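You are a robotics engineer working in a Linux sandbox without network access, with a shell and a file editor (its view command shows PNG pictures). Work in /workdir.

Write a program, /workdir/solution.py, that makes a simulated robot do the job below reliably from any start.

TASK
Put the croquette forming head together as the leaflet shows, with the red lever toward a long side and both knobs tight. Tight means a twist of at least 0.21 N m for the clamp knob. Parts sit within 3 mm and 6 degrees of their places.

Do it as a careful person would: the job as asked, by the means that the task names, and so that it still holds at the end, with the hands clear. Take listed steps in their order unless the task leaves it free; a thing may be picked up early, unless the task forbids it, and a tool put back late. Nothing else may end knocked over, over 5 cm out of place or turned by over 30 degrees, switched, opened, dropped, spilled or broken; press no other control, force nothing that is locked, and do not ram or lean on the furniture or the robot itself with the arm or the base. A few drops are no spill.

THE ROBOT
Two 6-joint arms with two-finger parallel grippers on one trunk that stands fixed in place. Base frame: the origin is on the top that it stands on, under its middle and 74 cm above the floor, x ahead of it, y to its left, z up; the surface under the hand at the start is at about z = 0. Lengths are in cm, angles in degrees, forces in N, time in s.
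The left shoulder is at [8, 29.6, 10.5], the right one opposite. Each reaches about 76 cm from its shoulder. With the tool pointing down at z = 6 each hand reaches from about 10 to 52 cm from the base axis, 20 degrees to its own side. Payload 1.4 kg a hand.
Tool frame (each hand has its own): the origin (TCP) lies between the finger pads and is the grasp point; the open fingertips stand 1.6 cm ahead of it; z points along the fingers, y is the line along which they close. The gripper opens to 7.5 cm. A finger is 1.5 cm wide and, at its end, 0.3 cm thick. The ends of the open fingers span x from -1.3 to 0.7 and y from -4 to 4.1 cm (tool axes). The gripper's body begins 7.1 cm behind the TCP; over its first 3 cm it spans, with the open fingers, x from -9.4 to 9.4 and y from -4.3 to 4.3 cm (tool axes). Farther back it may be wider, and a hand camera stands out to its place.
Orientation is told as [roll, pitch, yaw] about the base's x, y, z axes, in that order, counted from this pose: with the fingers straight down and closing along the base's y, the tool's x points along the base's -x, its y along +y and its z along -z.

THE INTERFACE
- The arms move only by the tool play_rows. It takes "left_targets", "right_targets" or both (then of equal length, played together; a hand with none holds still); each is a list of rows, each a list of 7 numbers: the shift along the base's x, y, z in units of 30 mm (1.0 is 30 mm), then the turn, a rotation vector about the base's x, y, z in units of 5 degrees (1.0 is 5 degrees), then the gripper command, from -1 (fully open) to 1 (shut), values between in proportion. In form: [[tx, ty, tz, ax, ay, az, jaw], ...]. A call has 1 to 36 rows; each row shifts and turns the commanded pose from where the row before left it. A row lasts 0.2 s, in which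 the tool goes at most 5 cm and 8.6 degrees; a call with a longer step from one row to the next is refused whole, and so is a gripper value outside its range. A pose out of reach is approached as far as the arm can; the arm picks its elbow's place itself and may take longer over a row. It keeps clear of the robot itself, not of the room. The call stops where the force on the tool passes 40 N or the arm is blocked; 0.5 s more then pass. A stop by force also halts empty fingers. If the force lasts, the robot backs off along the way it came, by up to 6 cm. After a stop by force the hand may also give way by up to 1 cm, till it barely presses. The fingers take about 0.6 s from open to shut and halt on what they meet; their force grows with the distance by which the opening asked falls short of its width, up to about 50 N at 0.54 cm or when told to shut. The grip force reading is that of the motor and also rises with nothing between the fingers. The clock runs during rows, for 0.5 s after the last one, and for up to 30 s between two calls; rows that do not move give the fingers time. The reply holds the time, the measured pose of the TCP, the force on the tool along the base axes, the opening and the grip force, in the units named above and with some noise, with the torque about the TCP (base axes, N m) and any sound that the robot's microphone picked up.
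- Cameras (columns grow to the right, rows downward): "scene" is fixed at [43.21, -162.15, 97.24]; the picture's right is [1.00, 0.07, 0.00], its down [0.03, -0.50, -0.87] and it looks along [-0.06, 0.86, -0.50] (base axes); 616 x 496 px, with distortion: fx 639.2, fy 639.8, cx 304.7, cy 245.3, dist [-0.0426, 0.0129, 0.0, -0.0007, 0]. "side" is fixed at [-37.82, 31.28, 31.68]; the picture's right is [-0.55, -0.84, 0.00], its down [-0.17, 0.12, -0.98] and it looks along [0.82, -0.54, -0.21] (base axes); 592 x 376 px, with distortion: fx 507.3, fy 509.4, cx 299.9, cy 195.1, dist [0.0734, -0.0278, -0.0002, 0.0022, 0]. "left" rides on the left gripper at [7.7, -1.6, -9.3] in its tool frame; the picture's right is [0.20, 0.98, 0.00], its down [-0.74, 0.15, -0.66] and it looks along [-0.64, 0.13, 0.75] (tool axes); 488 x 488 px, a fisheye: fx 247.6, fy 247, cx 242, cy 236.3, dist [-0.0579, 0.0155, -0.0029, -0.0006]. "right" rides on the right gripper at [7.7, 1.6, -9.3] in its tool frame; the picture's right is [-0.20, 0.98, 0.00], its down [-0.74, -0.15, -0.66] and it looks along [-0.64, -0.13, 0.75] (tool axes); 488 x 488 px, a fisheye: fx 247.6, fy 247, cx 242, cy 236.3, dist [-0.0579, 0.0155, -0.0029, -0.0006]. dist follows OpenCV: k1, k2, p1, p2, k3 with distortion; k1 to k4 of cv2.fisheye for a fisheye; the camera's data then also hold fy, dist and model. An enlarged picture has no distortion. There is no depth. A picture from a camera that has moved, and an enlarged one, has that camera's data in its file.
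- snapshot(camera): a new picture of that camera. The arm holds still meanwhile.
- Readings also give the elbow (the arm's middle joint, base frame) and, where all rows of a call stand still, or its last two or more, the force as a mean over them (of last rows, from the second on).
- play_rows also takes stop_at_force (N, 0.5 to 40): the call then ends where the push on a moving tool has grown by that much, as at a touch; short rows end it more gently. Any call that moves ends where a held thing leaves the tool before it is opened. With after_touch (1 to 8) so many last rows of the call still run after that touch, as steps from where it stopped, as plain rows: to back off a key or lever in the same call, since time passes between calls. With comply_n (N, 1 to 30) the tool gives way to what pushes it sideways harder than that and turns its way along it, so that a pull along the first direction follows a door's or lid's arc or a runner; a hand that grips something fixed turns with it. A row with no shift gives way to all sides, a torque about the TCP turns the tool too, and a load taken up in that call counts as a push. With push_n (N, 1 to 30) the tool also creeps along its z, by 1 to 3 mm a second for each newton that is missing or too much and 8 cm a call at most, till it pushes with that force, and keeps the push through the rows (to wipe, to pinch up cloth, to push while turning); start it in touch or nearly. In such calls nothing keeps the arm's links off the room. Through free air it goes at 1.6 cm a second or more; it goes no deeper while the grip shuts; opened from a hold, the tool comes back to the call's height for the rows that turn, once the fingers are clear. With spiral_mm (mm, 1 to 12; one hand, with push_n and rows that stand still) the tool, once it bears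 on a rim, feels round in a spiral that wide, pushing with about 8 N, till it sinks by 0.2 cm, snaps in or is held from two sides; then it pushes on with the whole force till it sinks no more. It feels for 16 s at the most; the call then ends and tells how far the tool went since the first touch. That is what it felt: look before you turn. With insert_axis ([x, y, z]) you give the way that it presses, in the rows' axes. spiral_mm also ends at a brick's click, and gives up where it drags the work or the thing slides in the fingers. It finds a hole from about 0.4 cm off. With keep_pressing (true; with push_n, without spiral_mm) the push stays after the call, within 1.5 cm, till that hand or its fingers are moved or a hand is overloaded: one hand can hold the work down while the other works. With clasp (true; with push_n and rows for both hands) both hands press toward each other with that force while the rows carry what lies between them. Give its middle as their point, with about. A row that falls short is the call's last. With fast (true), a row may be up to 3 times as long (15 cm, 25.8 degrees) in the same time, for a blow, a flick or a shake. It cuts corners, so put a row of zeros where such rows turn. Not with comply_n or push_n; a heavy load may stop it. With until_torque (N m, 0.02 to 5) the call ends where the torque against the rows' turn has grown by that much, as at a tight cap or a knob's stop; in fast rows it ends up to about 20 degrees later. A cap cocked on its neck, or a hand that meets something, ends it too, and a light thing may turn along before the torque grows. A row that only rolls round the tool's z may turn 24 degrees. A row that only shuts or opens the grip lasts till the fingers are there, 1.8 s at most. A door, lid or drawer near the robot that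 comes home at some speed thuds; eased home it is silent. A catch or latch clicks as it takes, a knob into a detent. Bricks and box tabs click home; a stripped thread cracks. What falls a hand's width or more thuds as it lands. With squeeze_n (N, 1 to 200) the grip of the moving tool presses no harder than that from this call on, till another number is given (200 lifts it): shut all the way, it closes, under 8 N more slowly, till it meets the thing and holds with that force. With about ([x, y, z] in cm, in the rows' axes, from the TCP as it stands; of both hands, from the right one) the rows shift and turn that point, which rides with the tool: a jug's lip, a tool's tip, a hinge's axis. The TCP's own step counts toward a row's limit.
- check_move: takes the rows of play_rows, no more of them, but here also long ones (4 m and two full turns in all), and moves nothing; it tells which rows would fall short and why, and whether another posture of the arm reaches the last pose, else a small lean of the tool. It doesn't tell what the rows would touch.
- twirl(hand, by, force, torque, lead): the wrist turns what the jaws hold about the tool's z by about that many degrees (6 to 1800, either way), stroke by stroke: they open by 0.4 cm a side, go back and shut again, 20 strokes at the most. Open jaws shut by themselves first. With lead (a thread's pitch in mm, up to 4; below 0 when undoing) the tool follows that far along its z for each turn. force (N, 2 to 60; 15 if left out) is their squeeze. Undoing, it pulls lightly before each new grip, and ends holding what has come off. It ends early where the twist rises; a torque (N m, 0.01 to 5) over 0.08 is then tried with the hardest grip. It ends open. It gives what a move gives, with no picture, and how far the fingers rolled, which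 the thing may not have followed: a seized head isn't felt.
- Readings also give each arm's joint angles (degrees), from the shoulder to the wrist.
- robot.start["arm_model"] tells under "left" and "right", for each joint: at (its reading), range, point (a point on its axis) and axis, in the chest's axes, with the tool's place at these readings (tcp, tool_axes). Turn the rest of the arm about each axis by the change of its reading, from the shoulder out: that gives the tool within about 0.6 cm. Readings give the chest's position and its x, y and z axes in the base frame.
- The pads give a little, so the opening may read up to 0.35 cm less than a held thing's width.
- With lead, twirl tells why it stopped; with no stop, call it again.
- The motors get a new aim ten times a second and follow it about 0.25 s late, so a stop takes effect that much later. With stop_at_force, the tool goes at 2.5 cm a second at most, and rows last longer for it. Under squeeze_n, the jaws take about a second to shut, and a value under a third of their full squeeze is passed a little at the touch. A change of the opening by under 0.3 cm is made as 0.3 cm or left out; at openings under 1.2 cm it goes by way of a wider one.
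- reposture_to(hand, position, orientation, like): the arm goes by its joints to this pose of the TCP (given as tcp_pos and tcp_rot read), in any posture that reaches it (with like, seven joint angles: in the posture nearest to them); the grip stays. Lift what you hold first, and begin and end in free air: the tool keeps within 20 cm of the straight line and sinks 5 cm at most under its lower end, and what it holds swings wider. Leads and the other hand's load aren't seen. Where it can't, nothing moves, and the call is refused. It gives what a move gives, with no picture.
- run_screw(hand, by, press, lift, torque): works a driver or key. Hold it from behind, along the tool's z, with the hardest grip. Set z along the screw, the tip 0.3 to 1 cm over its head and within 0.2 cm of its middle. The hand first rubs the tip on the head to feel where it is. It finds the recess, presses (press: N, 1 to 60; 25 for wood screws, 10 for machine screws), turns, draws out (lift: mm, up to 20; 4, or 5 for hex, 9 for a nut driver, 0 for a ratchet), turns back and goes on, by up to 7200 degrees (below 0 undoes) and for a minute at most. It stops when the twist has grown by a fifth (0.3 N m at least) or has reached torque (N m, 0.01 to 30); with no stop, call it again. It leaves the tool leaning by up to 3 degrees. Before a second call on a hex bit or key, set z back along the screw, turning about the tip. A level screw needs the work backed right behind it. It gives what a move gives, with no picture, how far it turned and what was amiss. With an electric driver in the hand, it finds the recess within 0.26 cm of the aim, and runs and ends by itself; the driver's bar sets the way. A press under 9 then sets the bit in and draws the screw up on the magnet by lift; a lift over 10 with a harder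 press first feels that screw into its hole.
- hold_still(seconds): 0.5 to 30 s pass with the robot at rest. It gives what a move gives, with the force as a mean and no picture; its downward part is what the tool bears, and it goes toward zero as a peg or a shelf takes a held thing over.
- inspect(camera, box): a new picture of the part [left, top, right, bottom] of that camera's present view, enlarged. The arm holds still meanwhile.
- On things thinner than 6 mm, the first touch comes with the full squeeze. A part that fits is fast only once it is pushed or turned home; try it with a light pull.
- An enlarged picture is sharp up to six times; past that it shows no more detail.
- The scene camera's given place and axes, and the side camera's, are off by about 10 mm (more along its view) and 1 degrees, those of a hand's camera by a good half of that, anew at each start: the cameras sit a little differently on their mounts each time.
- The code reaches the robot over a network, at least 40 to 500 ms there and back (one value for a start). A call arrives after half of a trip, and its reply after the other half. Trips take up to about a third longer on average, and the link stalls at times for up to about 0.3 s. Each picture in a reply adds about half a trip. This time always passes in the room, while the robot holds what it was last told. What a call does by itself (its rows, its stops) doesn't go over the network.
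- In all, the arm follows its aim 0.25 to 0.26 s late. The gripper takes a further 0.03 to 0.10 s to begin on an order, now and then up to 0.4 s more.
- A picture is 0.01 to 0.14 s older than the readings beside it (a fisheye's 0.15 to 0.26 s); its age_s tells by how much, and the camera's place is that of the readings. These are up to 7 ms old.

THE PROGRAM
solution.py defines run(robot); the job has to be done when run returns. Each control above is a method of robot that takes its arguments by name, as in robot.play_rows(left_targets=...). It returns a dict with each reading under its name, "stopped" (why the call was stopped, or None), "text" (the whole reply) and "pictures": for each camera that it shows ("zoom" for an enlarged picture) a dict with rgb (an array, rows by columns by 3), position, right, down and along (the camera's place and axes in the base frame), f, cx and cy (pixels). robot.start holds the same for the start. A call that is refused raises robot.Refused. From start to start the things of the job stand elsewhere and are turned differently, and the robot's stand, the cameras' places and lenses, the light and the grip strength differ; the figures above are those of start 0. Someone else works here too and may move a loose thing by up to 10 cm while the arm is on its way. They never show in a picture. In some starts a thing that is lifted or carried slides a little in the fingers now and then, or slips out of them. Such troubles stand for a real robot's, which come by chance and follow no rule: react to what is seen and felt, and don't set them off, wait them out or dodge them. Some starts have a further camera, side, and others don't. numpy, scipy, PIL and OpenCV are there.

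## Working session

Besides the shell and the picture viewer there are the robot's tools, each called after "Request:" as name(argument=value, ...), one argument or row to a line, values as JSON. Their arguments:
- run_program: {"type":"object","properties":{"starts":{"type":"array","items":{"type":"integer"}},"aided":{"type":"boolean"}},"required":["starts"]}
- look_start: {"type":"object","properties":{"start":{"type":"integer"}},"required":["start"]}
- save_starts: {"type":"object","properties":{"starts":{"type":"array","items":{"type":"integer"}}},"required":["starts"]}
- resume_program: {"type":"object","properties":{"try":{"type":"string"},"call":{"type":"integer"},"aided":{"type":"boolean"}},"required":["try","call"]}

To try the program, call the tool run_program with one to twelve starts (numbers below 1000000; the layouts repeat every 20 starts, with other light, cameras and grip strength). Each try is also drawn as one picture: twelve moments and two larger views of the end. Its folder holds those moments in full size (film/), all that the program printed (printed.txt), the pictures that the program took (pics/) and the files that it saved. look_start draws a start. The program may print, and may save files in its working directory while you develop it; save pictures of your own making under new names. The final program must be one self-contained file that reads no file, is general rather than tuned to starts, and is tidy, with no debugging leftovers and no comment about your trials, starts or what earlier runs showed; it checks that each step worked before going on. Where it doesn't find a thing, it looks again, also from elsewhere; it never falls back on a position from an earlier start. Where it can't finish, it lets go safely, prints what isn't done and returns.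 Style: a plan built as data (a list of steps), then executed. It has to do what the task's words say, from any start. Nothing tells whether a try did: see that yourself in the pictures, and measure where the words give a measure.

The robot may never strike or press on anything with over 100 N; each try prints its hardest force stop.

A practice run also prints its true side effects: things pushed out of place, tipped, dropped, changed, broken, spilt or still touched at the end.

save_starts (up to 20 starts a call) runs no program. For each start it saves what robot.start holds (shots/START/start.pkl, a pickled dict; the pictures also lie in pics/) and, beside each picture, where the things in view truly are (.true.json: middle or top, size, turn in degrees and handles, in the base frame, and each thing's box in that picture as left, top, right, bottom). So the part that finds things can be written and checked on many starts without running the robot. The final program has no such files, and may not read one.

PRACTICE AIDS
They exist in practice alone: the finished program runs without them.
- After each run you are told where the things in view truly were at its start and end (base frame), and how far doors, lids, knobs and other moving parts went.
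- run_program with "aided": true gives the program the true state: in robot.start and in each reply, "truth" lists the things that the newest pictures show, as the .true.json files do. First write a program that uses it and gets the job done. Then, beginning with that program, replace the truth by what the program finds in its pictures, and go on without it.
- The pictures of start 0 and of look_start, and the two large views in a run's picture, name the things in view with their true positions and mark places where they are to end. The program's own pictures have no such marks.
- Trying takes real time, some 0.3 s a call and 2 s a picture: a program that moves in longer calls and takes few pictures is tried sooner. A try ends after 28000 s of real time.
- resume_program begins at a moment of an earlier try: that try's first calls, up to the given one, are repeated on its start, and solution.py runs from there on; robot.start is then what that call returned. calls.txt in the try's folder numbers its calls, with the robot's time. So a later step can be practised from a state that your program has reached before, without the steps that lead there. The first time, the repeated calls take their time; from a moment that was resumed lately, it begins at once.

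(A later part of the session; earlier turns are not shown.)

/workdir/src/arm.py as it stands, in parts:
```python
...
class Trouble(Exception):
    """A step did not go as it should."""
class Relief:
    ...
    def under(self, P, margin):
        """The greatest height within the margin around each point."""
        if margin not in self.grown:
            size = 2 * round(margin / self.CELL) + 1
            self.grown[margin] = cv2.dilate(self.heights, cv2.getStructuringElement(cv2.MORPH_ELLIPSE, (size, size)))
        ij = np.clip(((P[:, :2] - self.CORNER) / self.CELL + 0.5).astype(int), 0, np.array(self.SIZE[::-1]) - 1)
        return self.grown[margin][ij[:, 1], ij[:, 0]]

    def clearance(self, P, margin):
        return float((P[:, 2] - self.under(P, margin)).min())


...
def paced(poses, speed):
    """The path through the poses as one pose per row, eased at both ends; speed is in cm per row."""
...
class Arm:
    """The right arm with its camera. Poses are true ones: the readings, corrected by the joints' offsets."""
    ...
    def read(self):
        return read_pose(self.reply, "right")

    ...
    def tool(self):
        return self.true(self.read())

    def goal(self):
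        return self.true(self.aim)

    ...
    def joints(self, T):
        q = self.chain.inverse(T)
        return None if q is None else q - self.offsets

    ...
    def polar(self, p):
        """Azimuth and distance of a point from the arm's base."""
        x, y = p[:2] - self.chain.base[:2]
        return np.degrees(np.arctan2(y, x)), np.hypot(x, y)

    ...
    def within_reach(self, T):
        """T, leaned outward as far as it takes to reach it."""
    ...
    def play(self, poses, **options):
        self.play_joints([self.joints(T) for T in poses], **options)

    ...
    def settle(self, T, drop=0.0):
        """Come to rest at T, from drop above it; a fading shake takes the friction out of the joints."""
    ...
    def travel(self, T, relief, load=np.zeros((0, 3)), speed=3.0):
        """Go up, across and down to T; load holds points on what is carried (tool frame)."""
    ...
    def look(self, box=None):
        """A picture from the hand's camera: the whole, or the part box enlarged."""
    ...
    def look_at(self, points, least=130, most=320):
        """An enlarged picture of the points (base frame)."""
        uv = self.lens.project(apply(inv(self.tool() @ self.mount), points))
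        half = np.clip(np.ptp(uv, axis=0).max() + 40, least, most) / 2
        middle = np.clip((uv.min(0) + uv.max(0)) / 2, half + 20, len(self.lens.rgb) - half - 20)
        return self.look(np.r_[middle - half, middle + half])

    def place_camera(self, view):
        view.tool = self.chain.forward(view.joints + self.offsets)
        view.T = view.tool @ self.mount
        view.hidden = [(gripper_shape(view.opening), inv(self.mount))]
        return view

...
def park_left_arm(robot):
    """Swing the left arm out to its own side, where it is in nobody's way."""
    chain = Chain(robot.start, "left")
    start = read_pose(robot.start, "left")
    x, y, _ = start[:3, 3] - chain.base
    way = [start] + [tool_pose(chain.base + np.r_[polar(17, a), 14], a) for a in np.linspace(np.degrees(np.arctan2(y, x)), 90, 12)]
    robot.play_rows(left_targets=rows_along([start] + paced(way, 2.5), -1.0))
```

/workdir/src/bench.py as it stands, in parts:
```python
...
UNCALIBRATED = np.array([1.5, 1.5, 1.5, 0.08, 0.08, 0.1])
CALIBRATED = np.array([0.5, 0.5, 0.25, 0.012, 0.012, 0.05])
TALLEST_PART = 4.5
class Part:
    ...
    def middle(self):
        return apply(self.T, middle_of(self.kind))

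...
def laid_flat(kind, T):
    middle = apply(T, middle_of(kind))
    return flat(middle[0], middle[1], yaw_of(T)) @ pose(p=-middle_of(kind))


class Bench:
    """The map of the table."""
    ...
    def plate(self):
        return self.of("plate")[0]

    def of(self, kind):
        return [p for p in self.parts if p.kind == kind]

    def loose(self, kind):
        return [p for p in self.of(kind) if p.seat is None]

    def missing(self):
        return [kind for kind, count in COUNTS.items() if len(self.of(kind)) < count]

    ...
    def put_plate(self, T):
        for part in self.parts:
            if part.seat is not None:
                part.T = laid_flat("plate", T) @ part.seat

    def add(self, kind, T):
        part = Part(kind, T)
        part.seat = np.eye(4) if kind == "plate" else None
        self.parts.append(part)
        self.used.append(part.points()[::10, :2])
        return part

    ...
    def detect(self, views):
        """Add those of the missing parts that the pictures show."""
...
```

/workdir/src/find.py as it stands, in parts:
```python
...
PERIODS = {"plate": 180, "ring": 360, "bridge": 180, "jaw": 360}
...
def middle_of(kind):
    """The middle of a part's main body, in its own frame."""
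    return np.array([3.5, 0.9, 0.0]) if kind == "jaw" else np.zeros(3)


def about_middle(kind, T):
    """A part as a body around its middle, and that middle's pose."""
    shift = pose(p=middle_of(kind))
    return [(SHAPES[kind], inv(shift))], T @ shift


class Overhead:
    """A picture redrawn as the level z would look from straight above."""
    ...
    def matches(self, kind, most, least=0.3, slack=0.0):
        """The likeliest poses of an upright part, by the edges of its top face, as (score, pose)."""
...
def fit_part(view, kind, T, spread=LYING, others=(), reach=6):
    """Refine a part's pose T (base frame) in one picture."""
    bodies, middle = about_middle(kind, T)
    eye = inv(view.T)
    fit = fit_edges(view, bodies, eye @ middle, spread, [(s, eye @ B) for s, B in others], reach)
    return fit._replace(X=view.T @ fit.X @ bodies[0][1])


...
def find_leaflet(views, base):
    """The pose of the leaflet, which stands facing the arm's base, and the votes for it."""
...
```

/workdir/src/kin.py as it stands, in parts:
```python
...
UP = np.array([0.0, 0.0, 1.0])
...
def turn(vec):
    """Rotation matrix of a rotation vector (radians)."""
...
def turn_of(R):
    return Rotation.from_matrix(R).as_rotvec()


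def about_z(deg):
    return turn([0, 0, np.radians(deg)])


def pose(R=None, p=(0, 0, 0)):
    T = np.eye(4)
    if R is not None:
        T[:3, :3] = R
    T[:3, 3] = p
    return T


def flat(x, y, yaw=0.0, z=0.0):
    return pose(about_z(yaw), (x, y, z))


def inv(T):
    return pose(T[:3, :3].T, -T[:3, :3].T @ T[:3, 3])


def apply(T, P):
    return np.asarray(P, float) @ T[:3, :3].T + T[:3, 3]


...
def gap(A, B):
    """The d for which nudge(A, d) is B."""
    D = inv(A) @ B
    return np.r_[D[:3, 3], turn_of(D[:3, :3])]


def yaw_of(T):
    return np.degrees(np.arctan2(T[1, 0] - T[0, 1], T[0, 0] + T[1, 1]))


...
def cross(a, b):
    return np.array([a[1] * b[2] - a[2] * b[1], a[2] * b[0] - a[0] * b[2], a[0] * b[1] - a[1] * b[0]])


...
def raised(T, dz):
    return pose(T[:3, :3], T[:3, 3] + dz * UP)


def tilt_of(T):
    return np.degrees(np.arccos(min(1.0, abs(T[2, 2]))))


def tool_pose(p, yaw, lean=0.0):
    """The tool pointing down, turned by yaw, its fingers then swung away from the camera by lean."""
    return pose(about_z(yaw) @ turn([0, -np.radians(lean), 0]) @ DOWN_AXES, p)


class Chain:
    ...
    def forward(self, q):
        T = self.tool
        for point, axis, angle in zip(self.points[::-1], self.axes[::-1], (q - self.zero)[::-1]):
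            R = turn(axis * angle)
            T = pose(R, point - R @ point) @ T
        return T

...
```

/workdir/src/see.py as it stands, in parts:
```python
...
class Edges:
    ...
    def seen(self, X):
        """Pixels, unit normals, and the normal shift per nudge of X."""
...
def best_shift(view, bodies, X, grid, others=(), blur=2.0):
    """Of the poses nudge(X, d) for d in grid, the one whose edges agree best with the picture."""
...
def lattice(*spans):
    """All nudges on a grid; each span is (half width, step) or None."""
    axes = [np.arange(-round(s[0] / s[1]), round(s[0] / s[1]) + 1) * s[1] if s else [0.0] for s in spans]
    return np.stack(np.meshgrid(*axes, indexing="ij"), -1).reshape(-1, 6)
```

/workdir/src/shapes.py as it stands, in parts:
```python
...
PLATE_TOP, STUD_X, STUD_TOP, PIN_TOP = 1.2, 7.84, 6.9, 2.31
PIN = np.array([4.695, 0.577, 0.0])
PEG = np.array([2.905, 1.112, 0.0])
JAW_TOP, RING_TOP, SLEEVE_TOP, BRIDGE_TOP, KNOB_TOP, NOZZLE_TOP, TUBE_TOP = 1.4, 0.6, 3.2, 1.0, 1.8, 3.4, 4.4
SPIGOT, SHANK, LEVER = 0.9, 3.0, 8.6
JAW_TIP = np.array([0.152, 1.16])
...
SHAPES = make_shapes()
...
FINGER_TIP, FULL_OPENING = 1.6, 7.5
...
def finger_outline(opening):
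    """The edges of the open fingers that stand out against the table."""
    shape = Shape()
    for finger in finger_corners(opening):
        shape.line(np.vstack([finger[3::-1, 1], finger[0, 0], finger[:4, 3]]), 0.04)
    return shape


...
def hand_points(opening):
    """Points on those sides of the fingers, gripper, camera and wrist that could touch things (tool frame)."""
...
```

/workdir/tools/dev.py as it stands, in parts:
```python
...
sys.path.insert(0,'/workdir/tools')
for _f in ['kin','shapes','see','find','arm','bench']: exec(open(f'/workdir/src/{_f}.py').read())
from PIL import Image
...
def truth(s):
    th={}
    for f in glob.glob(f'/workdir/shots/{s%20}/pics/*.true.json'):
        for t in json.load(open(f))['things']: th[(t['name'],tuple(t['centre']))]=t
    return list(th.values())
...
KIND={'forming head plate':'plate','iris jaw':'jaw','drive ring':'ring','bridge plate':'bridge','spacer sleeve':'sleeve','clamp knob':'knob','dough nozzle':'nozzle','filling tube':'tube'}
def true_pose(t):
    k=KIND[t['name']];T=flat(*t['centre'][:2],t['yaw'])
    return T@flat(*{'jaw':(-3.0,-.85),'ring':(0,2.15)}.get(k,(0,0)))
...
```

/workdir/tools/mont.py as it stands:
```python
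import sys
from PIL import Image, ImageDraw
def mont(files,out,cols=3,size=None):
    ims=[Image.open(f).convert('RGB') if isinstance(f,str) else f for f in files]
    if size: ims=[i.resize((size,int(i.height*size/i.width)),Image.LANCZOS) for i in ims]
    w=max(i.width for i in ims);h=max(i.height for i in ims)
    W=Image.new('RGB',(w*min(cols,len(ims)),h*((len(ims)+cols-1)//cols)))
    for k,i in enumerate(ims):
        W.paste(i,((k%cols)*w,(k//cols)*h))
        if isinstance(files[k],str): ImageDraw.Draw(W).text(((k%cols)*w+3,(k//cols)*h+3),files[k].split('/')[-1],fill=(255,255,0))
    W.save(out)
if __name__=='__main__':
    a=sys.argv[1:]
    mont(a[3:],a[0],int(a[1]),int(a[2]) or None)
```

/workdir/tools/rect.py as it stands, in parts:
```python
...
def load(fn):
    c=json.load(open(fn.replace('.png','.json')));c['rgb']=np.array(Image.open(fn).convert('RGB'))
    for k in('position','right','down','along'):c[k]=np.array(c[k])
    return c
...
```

```bash
cd /workdir && cat > src/grasp.py <<'E'


# ---------------------------------------------------------------- choosing grasps

# point: where the fingertips go (part frame); yaws: the ways round that the hand may stand; twins: turns that leave the part alike.
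Grip = namedtuple("Grip", "point width yaws twins")
ALL_ROUND = range(0, 360, 15)
GRIPS = {
    "jaw": Grip((PEG[0], PEG[1], 1.6), 1.2, ALL_ROUND, [0]),
    "ring": Grip((0, -LEVER, 1.0), 1.8, ALL_ROUND, [0]),
    "bridge": Grip((0, 0, 0.15), 5.5, [0], [0, 180]),
    "sleeve": Grip((0, 0, 1.7), 1.8, [0], ALL_ROUND),
    "knob": Grip((0, 0, 0.5), 2.9, [0], ALL_ROUND),
    "nozzle": Grip((0, 0, 1.8), 4.0, [0], ALL_ROUND),
    "tube": Grip((0, 0, 3.2), 2.4, [0], ALL_ROUND),
}
LEANS = (0, 7, 14, 20, 26, 32, 38, 43, 47, 51, -12, -24)
STEEPEST_FITTING = 26
PICK_GAP, RELEASE_GAP = 1.7, 0.8
Grasp = namedtuple("Grasp", "cost part hand target")


def hand_on(kind, yaw, lean):
    """The tool's pose in the part's frame."""
    tip = GRIPS[kind].point + 0.5 * abs(np.sin(np.radians(lean))) * UP
    return tool_pose(tip, yaw, lean) @ pose(p=(0.1, 0, -FINGER_TIP))


def rise_over(kind):
    """How far above its grasp the hand is clear of the part."""
    return SHAPES[kind].points[:, 2].max() - GRIPS[kind].point[2] + 0.9


def awkwardness(arm, relief, T, opening, rise):
    """A cost for having the hand at T and up to rise above it; infinite where it cannot be."""
    q, above = arm.joints(T), arm.joints(raised(T, rise))
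    if q is None or above is None:
        return np.inf
    margin = min(arm.chain.margin(q), arm.chain.margin(above))
    if margin < 1.5:
        return np.inf
    points = hand_points(round(opening, 1))
    points = apply(T, points) - 0.06 * np.linalg.norm(points - [0, 0, FINGER_TIP], axis=1)[:, None] * UP
    if relief.clearance(points, 0.25) < 0:
        return np.inf
    tight = sum(cost for room, cost in ((0.5, 1.0), (1.0, 0.5), (1.75, 0.25)) if relief.clearance(points, room) < 0)
    return tight + 0.08 * max(0, 12 - margin) + 0.3 * q[5] ** 2


def best_grasp(arm, bench, parts, targets, rise, steepest=90, avoid=()):
    """The easiest way to take one of the parts to one of the target poses, or None."""
    kind, best = parts[0].kind, Grasp(np.inf, None, None, None)
    grip = GRIPS[kind]
    reliefs = [bench.relief(part) for part in parts]
    there = reliefs[0] if len(parts) == 1 else bench.relief()
    for lean in LEANS:
        for yaw in grip.yaws if 0.03 * abs(lean) < best.cost and abs(lean) <= steepest else ():
            hand = hand_on(kind, yaw, lean)
            turned = [flat(0, 0, twin) @ hand for twin in grip.twins]
            picks = [(awkwardness(arm, relief, part.T @ G, min(FULL_OPENING, grip.width + PICK_GAP), rise_over(kind)), part, G)
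                     for part, relief in zip(parts, reliefs) for G in turned
                     if not any(np.allclose(part.T @ G, bad, atol=0.4) for bad in avoid)]
            cost, part, G = min(picks, key=lambda p: p[0], default=(np.inf, None, None))
            cost += 0.03 * abs(lean)
            if cost < best.cost:
                for target in targets:
                    for twin, put in zip(grip.twins, turned):
                        total = cost + awkwardness(arm, there, target @ put, grip.width + RELEASE_GAP, rise)
                        if total < best.cost:
                            best = Grasp(total, part, G, target @ put @ inv(G))
    return best if best.part else None
E
cat > src/plan.py <<'E'


# ---------------------------------------------------------------- the plan

# seats: where the part may end (plate frame); onto: the parts that guide it; depth: how far it goes down on them.
Step = namedtuple("Step", "name kind seats onto depth")
JAW_LEVEL = PLATE_TOP + JAW_TOP
BRIDGE_LEVEL = PLATE_TOP + SLEEVE_TOP
KNOB_LEVEL = BRIDGE_LEVEL + BRIDGE_TOP
NOZZLE_LEVEL = KNOB_LEVEL - SPIGOT
STUDS = (("first", -STUD_X), ("second", STUD_X))
PLAN = [
    *(Step(f"jaw {k + 1} on its pin", "jaw", [flat(0, 0, 60 * k, PLATE_TOP)], "plate", JAW_TOP) for k in range(6)),
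    Step("drive ring over the pegs", "ring", [flat(0, 0, yaw, JAW_LEVEL) for yaw in (0, 180)], "jaw", 1.6),
    *(Step(f"{which} sleeve on its stud", "sleeve", [flat(x, 0, 0, PLATE_TOP)], "plate", STUD_TOP - PLATE_TOP) for which, x in STUDS),
    Step("bridge on the studs", "bridge", [flat(0, 0, 0, BRIDGE_LEVEL)], "plate", STUD_TOP - BRIDGE_LEVEL),
    *(Step(f"{which} knob screwed tight", "knob", [flat(x, 0, 0, KNOB_LEVEL)], "plate", STUD_TOP - KNOB_LEVEL) for which, x in STUDS),
    Step("nozzle in the bridge", "nozzle", [flat(0, 0, 0, NOZZLE_LEVEL)], "bridge", SPIGOT),
    Step("filling tube in the nozzle", "tube", [flat(0, 0, 0, NOZZLE_LEVEL + NOZZLE_TOP - SHANK)], "nozzle", SHANK),
]
E
sed -i "s/'arm','bench'\]/'arm','bench','grasp','plan']/" tools/dev.py
cat > tools/t14.py <<'E'
exec(open('/workdir/tools/dev.py').read())
import time
st=pickle.load(open(f'shots/0/start.pkl','rb'))
class R: start=st
arm=Arm(R)
def spots(b,part):
    rel=b.relief(part);hull=cv2.convexHull(np.vstack(b.used).astype(np.float32));out=[]
    for r in (28,34,40):
        for az in range(-20,80,8):
            p=arm.chain.base+np.r_[polar(r,az),0]
            for yaw in ([0] if part.kind not in PERIODS else range(0,360,45)):
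                T=flat(p[0],p[1],yaw)@pose(p=-middle_of(part.kind));P=apply(T,part.shape.points[::6])
                if rel.under(P,2.5).max()<.05 and cv2.pointPolygonTest(hull,(p[0],p[1]),True)>3:out.append(T)
    return out
for s in (map(int,sys.argv[1:]) if len(sys.argv)>1 else range(20)):
    b=Bench(arm.chain.base);t0=time.time()
    for t in truth(s):
        if t['name'] in KIND:b.add(KIND[t['name']],true_pose(t))
        elif 'leaflet' in t['name']:b.fixtures.append((SHAPES['leaflet'],flat(*t['centre'][:2],t['yaw'])@flat(0,-9.65)))
    out=[]
    def d(g,T):
        G=T@g.hand;return '%d/%d'%(tilt_of(G),np.degrees(arm.joints(G)[5]))
    for step in PLAN:
        tg=[b.plate.T@x for x in step.seats]
        g=best_grasp(arm,b,b.loose(step.kind),tg,step.depth+1.2,STEEPEST_FITTING);o=step.kind[0]
        if g is None:
            p=min(b.loose(step.kind),key=lambda p:arm.polar(p.middle())[1]);sp=spots(b,p)
            g=best_grasp(arm,b,[p],sp,2)
            if g is None:out.append(o+':FAIL(r%d,%d spots)'%(arm.polar(p.middle())[1],len(sp)));b.parts.remove(p);continue
            o+='[%s %.1f]'%(d(g,p.T),g.cost);p.T=g.target
            g=best_grasp(arm,b,[p],tg,step.depth+1.2,STEEPEST_FITTING)
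            if g is None:out.append(o+':FAIL2');continue
        out.append(o+':%s>%s %.1f'%(d(g,g.part.T),d(g,g.target).split('/')[1],g.cost));g.part.T=g.target;g.part.seat=inv(b.plate.T)@g.target
    print(s,'%.0fs'%(time.time()-t0),' '.join(out))
E
python3 tools/t14.py
```

```text
0 2s j:7/-1>-1 0.2 j:7/0>-40 0.6 j:7/31>33 0.7 j:7/-27>-10 0.5 j:0/28>54 0.6 j:7/-53>-16 1.2 r:25/-10>6 0.8 s:7/-3>-3 1.0 s:14/0>22 1.5 b:FAIL(r23,68 spots) k:7/1>-3 0.5 k:14/3>-7 0.7 n[43/46 1.5]:7/0>1 0.2 t[43/-38 1.4]:14/0>1 0.4
1 2s j:7/-6>-3 0.2 j:0/-68>-40 0.8 j:0/24>-24 0.9 j:7/-63>-12 0.8 j:0/67>-71 1.1 j:24/-37>80 2.9 r:25/-23>-10 0.8 s:0/-3>22 1.0 s:14/-41>19 1.4 b:FAIL(r31,20 spots) k:0/4>-4 0.3 k:7/6>4 0.5 n[38/-8 1.4]:7/0>-1 0.2 t:7/18>-1 0.5
2 2s j:0/-40>17 0.2 j:0/-38>-6 0.4 j:14/19>41 0.9 j:7/-59>11 0.8 j:0/26>76 0.8 j:25/1>51 1.3 r[32/3 1.1]:14/-9>9 0.4 s:7/0>19 1.0 s:7/2>-31 1.1 b:FAIL(r17,46 spots) k:14/-4>5 0.7 k:19/-25>-3 0.9 n[43/0 1.3]:0/0>-6 0.1 t:7/-3>-6 0.3
3 2s j:7/-16>13 0.3 j:19/2>0 0.9 j:14/-24>18 1.3 j:14/33>36 0.9 j:7/-43>6 0.6 j:7/14>31 1.1 r:14/54>-18 0.7 s:19/-5>-5 1.4 s:25/-13>-4 1.5 b:FAIL(r20,103 spots) k:19/-5>-5 0.9 k:25/-9>-4 1.0 n:7/-3>3 0.4 t:14/0>3 0.4
4 2s j:0/40>-58 0.5 j:0/-56>-54 0.9 j:7/2>16 0.5 j:7/8>-28 0.5 j:0/-74>78 1.1 j:0/87>-47 1.7 r[38/26 1.2]:14/-13>20 0.5 s:7/-1>6 1.0 s:14/-4>5 1.2 b:FAIL(r25,56 spots) k:0/17>5 0.3 k:14/1>5 0.7 n:25/-4>-2 0.8 t:19/-1>-2 0.6
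5 1s j:0/-30>11 0.1 j:0/-21>-25 0.4 j:14/30>35 0.9 j:19/-31>21 1.0 j:7/-17>72 1.0 j:25/-16>-50 1.3 r:19/-19>4 0.6 s:0/17>26 0.9 s:25/1>20 1.6 b:FAIL(r25,81 spots) k:0/-13>0 0.3 k:14/16>4 0.7 n:25/8>1 0.8 t:25/-3>1 0.8
6 2s j:7/-28>3 0.3 j:7/59>-64 0.9 j:7/-19>39 0.6 j:14/-29>10 0.8 j:7/90>-65 1.8 j:14/-46>93 2.4 r:7/26>-27 0.3 s:7/-4>3 1.0 s:14/-6>26 1.2 b:FAIL(r18,36 spots) k:0/5>3 0.4 k[38/19 1.9]:7/0>-2 0.6 n:7/-1>6 0.2 t:19/-2>7 0.6
7 2s j:7/18>-7 0.2 j:7/30>-46 1.1 j:7/-58>41 0.9 j:0/-22>38 0.9 j:19/-19>-7 0.9 j[38/31 1.2]:7/6>-9 1.0 r:14/21>-27 0.5 s:7/-1>18 1.0 s:19/-6>16 1.4 b:FAIL(r31,40 spots) k:7/-4>3 0.5 k:14/0>1 0.7 n[47/32 1.8]:7/0>-5 0.3 t:25/9>-5 0.8
8 2s j:14/-1>-5 0.4 j:25/11>12 1.1 j:14/9>14 0.7 j:14/-7>-1 0.7 j:14/14>-65 1.1 j:7/55>-65 2.7 r[38/-16 1.2]:26/-12>1 0.8 s:14/2>4 1.2 s:19/-5>18 1.5 b:FAIL(r33,59 spots) k:7/0>4 0.5 k:FAIL(r68,23 spots) n:14/-1>-3 0.4 t:19/-3>-3 0.6
9 2s j:7/27>-31 0.4 j:0/-26>-39 0.9 j:7/62>32 0.9 j:7/79>-25 1.1 j:0/32>67 0.8 j:19/22>-34 1.5 r:25/-4>5 0.8 s:7/0>-4 1.0 s:14/-4>20 1.2 b:FAIL(r25,56 spots) k:0/-3>-3 0.5 k:19/4>6 0.9 n[38/-42 1.3]:7/0>0 0.2 t:19/5>0 0.6
10 2s j:0/-33>4 0.1 j:14/19>-50 0.9 j:7/-13>40 0.6 j:7/-47>-2 0.7 j:0/35>-6 0.9 j:25/-60>34 1.5 r[38/-9 1.2]:14/-24>-17 0.5 s:7/5>5 1.0 s:14/-2>27 1.2 b:FAIL(r26,70 spots) k:19/2>5 0.9 k:19/7>-2 0.9 n:7/0>-6 0.2 t:14/-18>-6 0.5
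11 1s j:7/-8>7 0.2 j:0/54>-58 0.6 j:7/-49>43 0.9 j:7/-49>0 0.7 j:14/-13>10 0.7 j:25/-24>37 1.2 r:25/0>14 0.8 s:7/6>7 1.0 s:14/33>30 1.4 b:FAIL(r27,65 spots) k:7/-3>-6 0.5 k:25/-3>1 1.3 n:7/-6>-3 0.2 t:14/-2>-3 0.4
12 2s j:0/12>-15 0.0 j:0/8>1 0.4 j:7/-17>33 0.6 j:7/39>-24 0.7 j:0/35>39 0.5 j:7/-2>38 1.1 r:19/-2>5 0.6 s:7/3>-2 1.0 s:14/4>6 1.2 b:FAIL(r18,76 spots) k:19/-7>-2 0.9 k:19/-32>6 1.2 n[38/-8 1.4]:7/0>0 0.2 t:11/37>93 2.2
13 2s j:7/10>-19 0.3 j:0/-56>-28 0.7 j:7/-41>45 0.8 j:19/9>2 0.9 j:19/-26>27 1.5 j:19/-64>39 1.9 r:14/-29>-6 0.5 s:7/4>9 1.0 s:14/-5>17 1.2 b:FAIL(r19,78 spots) k:14/18>-4 0.7 k:19/-22>2 0.9 n:7/0>-1 0.2 t:14/3>-1 0.4
14 2s j:0/-45>-32 0.3 j:14/-31>-31 0.9 j:7/12>44 0.7 j:7/-14>1 0.5 j:0/55>24 0.6 j:19/-40>23 1.1 r[32/19 1.0]:14/-29>15 0.5 s:7/0>-5 1.0 s:7/3>16 1.2 b:FAIL(r22,84 spots) k:14/-3>-5 0.7 k:19/-16>2 0.9 n[43/41 1.5]:7/0>-2 0.2 t:19/-3>-2 0.6
15 2s j:0/-4>-12 0.2 j:0/62>-78 0.9 j:14/-47>37 1.0 j:0/-12>32 0.9 j:0/30>41 0.5 j[11/28 0.7]:0/-74>82 1.9 r:25/13>25 1.8 s:14/16>-1 1.2 s[43/3 1.3]:14/0>10 1.2 b:FAIL(r30,20 spots) k:0/-2>-1 0.3 k:14/-34>-4 1.5 n:7/5>3 0.2 t:14/1>3 0.4
16 2s j:0/0>-11 0.0 j:14/-4>-38 0.8 j:7/17>52 0.7 j:7/-48>9 0.7 j:0/-17>46 1.0 j:25/46>-95 2.6 r:25/-9>22 0.8 s:7/0>31 1.0 s[43/-15 1.4]:7/0>-18 1.0 b:FAIL(r29,72 spots) k:7/-6>2 0.5 k:7/31>-4 0.6 n[32/-4 1.2]:7/0>5 0.2 t:19/0>6 0.6
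17 1s j:0/10>0 0.1 j:0/54>-65 0.7 j:7/40>34 0.7 j:7/65>-23 0.9 j:0/44>54 0.7 j:0/-55>37 1.2 r:19/-17>-6 0.6 s:0/-3>-1 0.9 s:7/6>6 1.1 b:FAIL(r25,56 spots) k:0/6>-1 0.3 k:25/1>7 1.0 n:14/0>1 0.4 t:7/0>1 0.4
18 2s j:0/46>-45 0.4 j:0/23>-40 0.7 j:7/34>30 0.7 j:7/42>-26 0.7 j:7/74>-75 1.5 j:0/10>75 1.3 r:14/46>-41 0.8 s:0/2>35 0.9 s:7/0>17 1.0 b:FAIL(r23,74 spots) k:7/-6>-4 0.5 k:25/0>3 1.0 n:25/1>-2 0.9 t[43/2 1.3]:7/0>-2 0.2
19 1s j:0/-45>10 0.2 j:0/-49>-26 0.6 j:7/-34>46 0.8 j:25/17>4 0.8 j:0/38>67 0.8 j:25/-70>108 4.4 r:25/-19>2 0.8 s:7/6>11 1.0 s:14/19>18 1.2 b:FAIL(r23,72 spots) k:0/-5>-2 0.4 k:14/5>4 0.7 n[32/-6 1.2]:7/0>0 0.2 t:14/7>0 0.4
```

```bash
cd /workdir && python3 - <<'E'
s=open('src/grasp.py').read()
s=s.replace("- 0.06 * np.linalg.norm(points - [0, 0, FINGER_TIP], axis=1)[:, None] * UP","- 0.08 * (np.linalg.norm(points, axis=1) - 4.5).clip(0)[:, None] * UP")
open('src/grasp.py','w').write(s)
E
cat > src/job.py <<'E'


# ---------------------------------------------------------------- doing the job

FINGER_LOOKS = [(6.0, (15, 24, 13, -20)), (4.0, (-20, 24, 13, -15))]
NEAR_LOOKS = [(-20, 24, 13, -15), (15, 24, 13, -15), (48, 24, 13, -15), (74, 24, 13, -15),
              (68, 36, 12, 0), (42, 36, 12, 0), (15, 36, 12, 0), (-15, 36, 12, 0)]
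FAR_LOOKS = [(-6, 48, 12, 15), (8, 54, 13, 25), (22, 50, 13, 20), (50, 46, 12, 10)]
PLATE_LOOKS = [(0, 0, 0), (30, 0, 0), (10, 20, -90), (10, 20, -50), (10, -20, 90), (10, -20, 50), (-15, 0, 0), (15, 0, 20)]
IN_HAND = np.array([0.15, 0.05, 0.15, 0.012, 0.025, 0.04])
HOVER = 0.4


def seek(view, bodies, T, spread, others, span=1.0, swing=0.06):
    """Fit bodies that are expected within span of the pose T (base frame)."""
    eye = inv(view.T)
    others = [(shape, eye @ B) for shape, B in others]
    grid = lattice((span, span / 10), (span, span / 10), None, None, None, (swing, 0.02) if swing else None)
    start, _ = best_shift(view, bodies, eye @ T, grid, others, blur=4)
    fit = fit_edges(view, bodies, start, spread, others, reach=10, prior=eye @ T)
    return fit._replace(X=view.T @ fit.X)


class Job:
    def __init__(self, robot):
        self.robot, self.arm = robot, Arm(robot)
        self.bench = Bench(self.arm.chain.base)
        self.held, self.hold = None, None

    # -- getting to know the table

    def go(self, T, *without):
        load = np.zeros((0, 3))
        if self.held:
            load, without = apply(self.hold, self.held.shape.points[::3]), (self.held,)
        floor = TALLEST_PART if self.bench.parts else 7.0
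        self.arm.travel(T, self.bench.relief(*without, floor=floor), load)

    def look_from(self, station, box=None):
        self.go(self.arm.within_reach(self.arm.station(*station)))
        return self.arm.look(box)

    def sight_fingers(self):
        fits = []
        for opening, station in FINGER_LOOKS:
            self.arm.asked = opening
            view = self.look_from(station, (124, 170, 364, 410))
            view.hidden, bodies, given = [], [(finger_outline(view.opening), np.eye(4))], inv(self.arm.given_mount)
            start, _ = best_shift(view, bodies, given, lattice((1.2, 0.15), (1.2, 0.15), (1.2, 0.3), None, None, None), blur=4)
            fits.append(fit_edges(view, bodies, start, [0.6, 0.6, 0.6, 0.01, 0.01, 0.01], reach=14, prior=given))
        return [fit for fit in fits if fit.share > 0.55]

    def spot_plate(self, views):
        fits = [fit_part(view, "plate", fit_part(view, "plate", T, UNCALIBRATED, reach=14).X, UNCALIBRATED)
                for view in views for _, T in Overhead(view).matches("plate", 2, slack=0.8)]
        best = max(fits, key=lambda fit: fit.share * min(1.0, fit.count / 500), default=None)
        if best is None or best.share < 0.42:
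            raise Trouble("the base plate was not found")
        return laid_flat("plate", best.X)

    def calibrate(self, views, fingers, plate):
        arm, bodies = self.arm, [(SHAPES["plate"], np.eye(4))]
        azimuth, _ = arm.polar(plate[:3, 3])
        for lean, side, spin in PLATE_LOOKS:
            aimed = pose(about_z(azimuth) @ turn([np.radians(side), 0, 0]), plate[:3, 3]) @ tool_pose((0, 0, 2), 0, lean)
            T = arm.within_reach(aimed @ pose(about_z(-spin), (0, 0, -10.5)))
            self.go(T)
            views = views + [arm.look_at(apply(plate, SHAPES["plate"].points))]
        for span in (2.4, 0.6):
            sightings = []
            for view in views:
                X = inv(arm.place_camera(view).T) @ plate
                X, _ = best_shift(view, bodies, X, lattice((span, 0.3), (span, 0.3), None, None, None, (span / 25, 0.03)), blur=4)
                fit = fit_edges(view, bodies, fit_edges(view, bodies, X, UNCALIBRATED, reach=16).X, UNCALIBRATED, reach=6)
                if fit.share > 0.48 and fit.count >= 500:
                    sightings.append((view.joints, fit))
            if len(sightings) < 4:
                raise Trouble("the base plate could not be measured")
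            plate = arm.calibrate(sightings, fingers, plate)
        return plate

    def survey(self):
        arm, bench = self.arm, self.bench
        park_left_arm(self.robot)
        fingers = self.sight_fingers()
        arm.grip(0.6)
        views = [self.look_from(station) for station in NEAR_LOOKS]
        plate = self.calibrate(views, fingers, self.spot_plate(views))
        views = [arm.place_camera(view) for view in views]
        bench.add("plate", plate)
        bench.fixtures.append((SHAPES["leaflet"], find_leaflet(views, arm.chain.base)[0]))
        views += [self.look_from(station) for station in FAR_LOOKS]
        bench.detect(views)
        if bench.missing():
            raise Trouble(f"not found: {bench.missing()}")

    # -- picking up

    def sight_loose(self, part):
        """Look at a loose part from close by and note where it lies."""
        view = self.arm.look_at(part.points())
        bodies, middle = about_middle(part.kind, part.T)
        fit = seek(view, bodies, middle, CALIBRATED, self.bench.bodies(part), swing=0.06 * (part.kind in PERIODS))
        if fit.share < 0.45:
            raise Trouble(f"the {part.kind} is not where it was")
        part.T = fit.X @ bodies[0][1]

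    def sight_held(self, view):
        """Note how the part sits in the hand."""
        others = [(shape, inv(view.T) @ B) for shape, B in self.bench.bodies(self.held)]
        fit = fit_edges(view, [(self.held.shape, self.hold)], inv(self.arm.mount), self.doubt, others, reach=12)
        if fit.share < 0.4:
            raise Trouble(f"the {self.held.kind} is not in the hand")
        self.hold = self.arm.mount @ fit.X @ self.hold
        self.doubt = np.linalg.inv(np.linalg.inv(self.doubt) + fit.info) + np.diag((IN_HAND / 4) ** 2)
        self.held.T = view.tool @ self.hold

    def lower(self, T):
        """Go down to T, and make up for what the joints' friction leaves undone."""
        arm = self.arm
        arm.play(paced([arm.goal(), T], 0.6) + [T])
        short = arm.tool()[2, 3] - T[2, 3]
        if short > 0.08:
            arm.play([raised(T, -min(short, 0.4))] * 2)

    def pick(self, grasp):
        arm, part = self.arm, grasp.part
        grip, rise = GRIPS[part.kind], rise_over(part.kind)
        arm.asked = min(FULL_OPENING, grip.width + PICK_GAP)
        above = raised(part.T @ grasp.hand, rise)
        self.go(above @ pose(p=(0, 0, -2.5)))
        arm.settle(above, 0.6)
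        self.sight_loose(part)
        for _ in range(3):
            above = raised(part.T @ grasp.hand, rise)
            if np.linalg.norm(gap(above, arm.tool())[:3] * [1, 0.6, 0.6]) < 0.1:
                break
            arm.settle(above, 0.6)
        self.lower(part.T @ grasp.hand)
        arm.grip(0.0)
        if not grip.width - 0.5 < arm.opening() < grip.width + 0.3:
            raise Trouble(f"the fingers missed the {part.kind}")
        hold = inv(arm.tool()) @ part.T
        hold[1, 3] -= apply(hold, grip.point)[1]
        self.held, self.hold, self.doubt = part, hold, np.diag(IN_HAND ** 2)
        arm.play(paced([arm.goal(), above, above @ pose(p=(0, 0, -2.5))], 0.8))
        self.sight_held(arm.look_at(apply(arm.tool() @ hold, part.shape.points), least=100))

    # -- putting down

    def let_go(self):
        arm, kind = self.arm, self.held.kind
        arm.grip(GRIPS[kind].width + RELEASE_GAP)
        self.held = None
        arm.play(paced([arm.goal(), raised(arm.goal(), rise_over(kind) + 0.5)], 0.8))

    def set_down(self, target):
        arm, part = self.arm, self.held
        T = target @ inv(self.hold)
        self.go(raised(T, 2.0) @ pose(p=(0, 0, -2.5)))
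        arm.settle(raised(T, 0.8), 0.6)
        self.lower(raised(T, -0.15))
        part.T = target
        self.let_go()

    def sight_assembly(self, view, onto):
        """The plate's frame as the picture shows it, going by the parts that guide the next one."""
        bench = self.bench
        fit = seek(view, [(bench.plate.shape, np.eye(4))], bench.plate.T, CALIBRATED, bench.bodies(bench.plate))
        if fit.share < 0.4:
            raise Trouble("the base plate is not where it was")
        bench.put_plate(fit.X)
        if onto == "plate":
            return fit.X
        guides, eye = [p for p in bench.of(onto) if p.seat is not None], inv(view.T)
        others = [(p.shape, eye @ (p.T if p.seat is None else fit.X @ p.seat)) for p in bench.parts if p not in guides]
        spread = [0.1, 0.1, 0.02, 0.001, 0.001, 0.01]
        return view.T @ fit_edges(view, [(p.shape, p.seat) for p in guides], eye @ fit.X, spread, others, reach=8).X

    def line_up(self, step, seat):
        """Bring the held part to rest just over its seat; gives the seat's pose as last seen."""
        arm, part, lift = self.arm, self.held, step.depth + HOVER
        target = self.bench.plate.T @ seat
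        above = raised(target, lift) @ inv(self.hold)
        self.go(raised(above, 0.6))
        arm.settle(above, 0.6)
        for _ in range(6):
            part.T = arm.tool() @ self.hold
            view = arm.look_at(np.vstack([part.points(), self.bench.plate.points()[::40]]), most=280)
            self.sight_held(view)
            target = self.sight_assembly(view, step.onto) @ seat
            miss = gap(target @ pose(p=lift * UP), part.T)
            if part.kind not in PERIODS:
                target, miss[5] = target @ flat(0, 0, np.degrees(miss[5])), 0
            if step_miss(part.kind, miss) < 0.05 and abs(miss[2]) < 0.25:
                break
            above = target @ pose(p=lift * UP) @ inv(self.hold)
            arm.settle(above, 0.6)
            if np.linalg.norm(arm.tool()[:3, 3] - above[:3, 3]) > 0.06:
                arm.settle(above, 0.6)
        return target

    def insert(self, step, target):
        arm = self.arm
        start, height = arm.goal(), gap(target, arm.tool() @ self.hold)[2]
        for level in sorted({max(step.depth - 0.9, -0.25), -0.25}, reverse=True):
            T = pose(start[:3, :3], start[:3, 3] + (level - height) * target[:3, 2])
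            arm.play(paced([arm.goal(), T], 0.35) + [T])
            left = gap(target, arm.tool() @ self.hold)[2]
            if left > max(level, 0) + 0.35:
                raise Trouble(f"the {step.kind} did not go down")

    def check_seat(self, step, part, seat):
        bench = self.bench
        view = self.arm.look_at(np.vstack([part.points(), bench.plate.points()[::40]]), most=280)
        target = self.sight_assembly(view, "plate") @ seat
        bodies, middle = about_middle(part.kind, target)
        fit = seek(view, bodies, middle, [0.2, 0.2, 0.3, 0.04, 0.04, 0.05], bench.bodies(part), span=0.3, swing=0.06 * (part.kind in PERIODS))
        miss = gap(middle, fit.X)
        if fit.share < 0.4 or np.linalg.norm(miss[:3]) > 0.28 or np.linalg.norm(miss[3:]) > np.radians(5):
            raise Trouble(f"the {part.kind} does not sit in its place")

    def free_spots(self, part):
        """Poses on empty table, amid the places where parts have lain and within easy reach."""
        relief = self.bench.relief(part)
        known = cv2.convexHull(np.vstack(self.bench.used).astype(np.float32))
        spots = []
        for radius in (28, 34, 40):
            for azimuth in range(-20, 80, 8):
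                x, y = self.arm.chain.base[:2] + polar(radius, azimuth)
                for yaw in range(0, PERIODS.get(part.kind, 45), 45):
                    T = flat(x, y, yaw) @ pose(p=-middle_of(part.kind))
                    if cv2.pointPolygonTest(known, (x, y), True) > 3 and relief.under(apply(T, part.shape.points[::6]), 2.5).max() < 0.05:
                        spots.append(T)
        return spots

    def fetch(self, step):
        """Take up a part for the step, by way of a nearer spot if need be; gives its seat."""
        arm, bench = self.arm, self.bench
        for _ in range(3):
            targets = [bench.plate.T @ seat for seat in step.seats]
            grasp = best_grasp(arm, bench, bench.loose(step.kind), targets, step.depth + 1.2, STEEPEST_FITTING)
            if grasp:
                self.pick(grasp)
                return inv(bench.plate.T) @ grasp.target
            part = min(bench.loose(step.kind), key=lambda p: arm.polar(p.middle())[1])
            grasp = best_grasp(arm, bench, [part], self.free_spots(part), 2.0)
            if not grasp:
                break
            self.pick(grasp)
            self.set_down(grasp.target)
        raise Trouble(f"the hand cannot get at the {step.kind}")

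    def fit(self, step):
        seat = self.fetch(step)
        part = self.held
        target = self.line_up(step, seat)
        if step.kind == "knob":
            self.screw(step, target)
        else:
            self.insert(step, target)
        self.let_go()
        part.T = self.bench.plate.T @ seat
        self.check_seat(step, part, seat)
        part.seat = seat


MATING = {"jaw": [PIN, (*JAW_TIP, 0)], "ring": [(3.1, 0, 0), (-3.1, 0, 0)], "bridge": [(STUD_X, 0, 0), (-STUD_X, 0, 0)]}
SLACK = {"jaw": 1.0, "ring": 1.6, "bridge": 1.0, "sleeve": 1.2, "knob": 0.8, "nozzle": 0.7, "tube": 1.0}


def step_miss(kind, miss):
    points = np.array(MATING.get(kind, [(0, 0, 0)]), float)
    return np.hypot(*(miss[:3] + np.cross(miss[3:], points))[:, :2].T).max() / SLACK[kind]


def run(robot):
    job = Job(robot)
    job.survey()
    for step in PLAN:
        job.fit(step)
E
cat > src/debug.py <<'E'


# ================= development layer (not part of the final program)
import pickle as _pk, time as _time, traceback as _tb, os as _os
np.set_printoptions(precision=2, suppress=True, linewidth=220)
_LOG = open('log.txt', 'w'); _T0 = _time.time(); _VIEWS = []; _FITS = []; _DEG = np.array([1, 1, 1, 57.3, 57.3, 57.3]); _ST = {'n': 0, 'job': None}
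def note(*a):
    print('%4d %4.0f' % (_ST['n'], _time.time() - _T0), *a, file=_LOG, flush=True)
class _Robot:
    def __init__(s, r): s.r = r; s.start = r.start; s.Refused = r.Refused; s.calls = []
    def __getattr__(s, n):
        def f(**k):
            r = getattr(s.r, n)(**k); _ST['n'] += 1
            s.calls.append((n, {a: b for a, b in k.items() if 'targets' not in a}, {a: b for a, b in r.items() if a not in ('pictures', 'text')}))
            if 'sound' in r.get('text', '').lower() or 'hear' in r.get('text', '').lower(): note('TEXT', [l for l in r['text'].split('\n') if 'sound' in l.lower() or 'hear' in l.lower()])
            if r.get('stopped'): note('STOPPED', r['stopped'])
            return r
        return f
_look = Arm.look
def _look2(s, box=None):
    v = _look(s, box); v.id = len(_VIEWS)
    _VIEWS.append({k: x for k, x in v.__dict__.items() if k not in ('rgb', 'image', 'fields', 'hidden')} | {'n': _ST['n'], 'mount': s.mount}); return v
Arm.look = _look2
_NAME = {id(s): k for k, s in SHAPES.items()}
_fit_edges = fit_edges
def fit_edges(view, bodies, X, spread, others=(), reach=10, prior=None):
    f = _fit_edges(view, bodies, X, spread, others, reach, prior)
    if _ST.get('rec') and hasattr(view, 'id'):
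        nm = lambda B: [(_NAME.get(id(s)), b) for s, b in B if id(s) in _NAME]
        _FITS.append((view.id, nm(bodies), f.X, nm(others), f.share, X if prior is None else prior, spread))
        note('   fit v%d %s share %.2f n %d' % (view.id, _NAME.get(id(bodies[0][0])), f.share, f.count), gap(X if prior is None else prior, f.X) * _DEG)
    return f
def _wrap(cls, name, after=None, before=None):
    old = getattr(cls, name)
    def f(s, *a, **k):
        if before: before(s, *a, **k)
        r = old(s, *a, **k)
        if after: after(s, r, *a, **k)
        return r
    setattr(cls, name, f)
def _base(A, B): return np.r_[B[:3, 3] - A[:3, 3], np.degrees(turn_of(B[:3, :3] @ A[:3, :3].T))]
_F = lambda arm: np.array(arm.reply.get('right_force'))
_wrap(Arm, 'settle', lambda s, r, T, *a: note('   settle', _base(T, s.tool()), _F(s)))
_wrap(Arm, 'calibrate', lambda s, r, S, F, P: note('calibrate', len(S), len(F), np.degrees(s.offsets), gap(s.given_mount, s.mount) * _DEG, 'rms', np.array([gap(s.chain.forward(q + s.offsets) @ s.mount, r @ inv(f.X)) for q, f in S]).std(0) * _DEG))
_wrap(Job, 'lower', lambda s, r, T: note('   lower', _base(T, s.arm.tool()), _F(s.arm)))
_wrap(Job, 'pick', lambda s, r, g: note('  picked w %.2f' % s.arm.opening(), 'hold vs plan', gap(inv(g.hand), s.hold) * _DEG), lambda s, g: note('  pick', g.part.kind, 'cost %.1f' % g.cost, 'az/r', np.array(s.arm.polar(g.part.middle())), 'q', np.degrees(s.arm.joints(g.part.T @ g.hand)).round(), 'lean %.0f' % tilt_of(g.hand)))
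_wrap(Job, 'insert', lambda s, r, st, T: note('  inserted', gap(T, s.arm.tool() @ s.hold) * _DEG, _F(s.arm)))
_step_miss = step_miss
def step_miss(kind, miss):
    r = _step_miss(kind, miss); note('  MISS %.3f' % r, miss * _DEG); return r
def _state(job):
    a, b = job.arm, job.bench
    return dict(offsets=a.offsets, mount=a.mount, given=a.given_mount, aim=a.aim, asked=a.asked, parts=[(p.kind, p.T, p.seat) for p in b.parts], leaflet=b.fixtures[1][1], used=b.used, n=_ST['n'], start={k: x for k, x in _ST['start'].items() if k != 'pictures'} | {'pictures': {'right': _ST['start']['pictures']['right']}})
def _save(job, k):
    _pk.dump(_state(job), open('state%d.pkl' % k, 'wb'))
def _restore(robot, fn):
    d = _pk.load(open(fn, 'rb')); now = robot.start; robot.start = _ST['start'] = d['start']; job = Job(robot); a, b = job.arm, job.bench
    a.offsets, a.mount, a.aim, a.asked = d['offsets'], d['mount'], d['aim'], d['asked']
    for kind, T, seat in d['parts']: b.add(kind, T).seat = seat
    b.fixtures.append((SHAPES['leaflet'], d['leaflet'])); b.used = d['used']; _ST['n'] = d['n']
    a.reply = robot.hold_still(seconds=0.5)
    return job
def _finish(robot):
    _pk.dump((_VIEWS, _FITS, robot.calls), open('dbg.pkl', 'wb'))
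E
cat > src/main_dev.py <<'E'
RESUME = None
def run(robot):
    robot = _Robot(robot); _ST['start'] = robot.start; done = 0
    try:
        if RESUME: job = _restore(robot, RESUME[0]); done = RESUME[1]
        else:
            job = Job(robot); job.survey()
            for p in job.bench.parts: note('part', p.kind, p.middle()[:2], round(yaw_of(p.T)))
        _ST['rec'] = True
        for k, step in list(enumerate(PLAN))[done:UPTO]:
            _save(job, k); note('STEP', k, step.name)
            job.fit(step); done = k + 1
        _save(job, done)
    except Exception as e:
        note('FAILED', repr(e), _tb.format_exc()[-600:]); print('FAILED', repr(e))
    print('done', done, 'calls', _ST['n'], 'time', round(_time.time() - _T0))
    _finish(robot)
UPTO = 10
E
cat > build.sh <<'E'
#!/bin/bash
cd /workdir/src
cat kin.py shapes.py see.py find.py arm.py bench.py grasp.py plan.py job.py "$@" > ../solution.py
python3 -m py_compile ../solution.py
E
chmod +x build.sh; ./build.sh debug.py main_dev.py; sed -i "s/'grasp','plan'\]/'grasp','plan','job']/" tools/dev.py; python3 tools/t14.py 0 8 4; ls runs/011_start2 runs/011_start2/pics | head -30
```

```text
0 2s j:7/-1>-1 0.2 j:7/0>-40 0.6 j:7/31>33 0.7 j:7/-27>-10 0.5 j:0/28>54 0.6 j:0/23>66 1.2 r:25/-10>6 0.8 s:7/-3>-3 1.0 s:14/0>22 1.5 b:7/34>58 0.8 k:7/1>-3 0.5 k:14/3>-7 0.7 n[43/46 1.5]:7/0>1 0.2 t[43/-38 1.4]:14/0>1 0.4
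8 2s j:14/-1>-5 0.4 j:19/11>12 0.9 j:14/9>14 0.7 j:19/0>-16 0.6 j:14/-7>-65 1.1 j:7/55>-65 2.7 r[38/-16 1.2]:26/-12>1 0.8 s:14/2>4 1.2 s:19/-5>18 1.5 b:19/42>56 1.1 k:7/0>4 0.5 k:FAIL(r68,23 spots) n:14/-1>-3 0.4 t:19/-3>-3 0.6
4 2s j:0/40>-58 0.5 j:0/-56>-54 0.9 j:7/2>16 0.5 j:0/7>-27 0.3 j:0/58>-18 0.7 j:0/-60>34 1.2 r[38/26 1.2]:14/-13>20 0.5 s:7/-1>6 1.0 s:14/-4>5 1.2 b:7/-36>40 0.5 k:0/17>5 0.3 k:14/1>5 0.7 n:25/-4>-2 0.8 t:19/-1>-2 0.6
runs/011_start2:
cal.pkl
calls.txt
film
film.png
pics
printed.txt
solution.py
views.pkl

runs/011_start2/pics:
000_left.json
000_left.png
000_right.json
000_right.png
000_scene.json
000_scene.png
000_side.json
000_side.png
004_zoom.json
004_zoom.png
006_zoom.json
006_zoom.png
010_right.json
010_right.png
013_right.json
013_right.png
015_right.json
015_right.png
018_right.json
```

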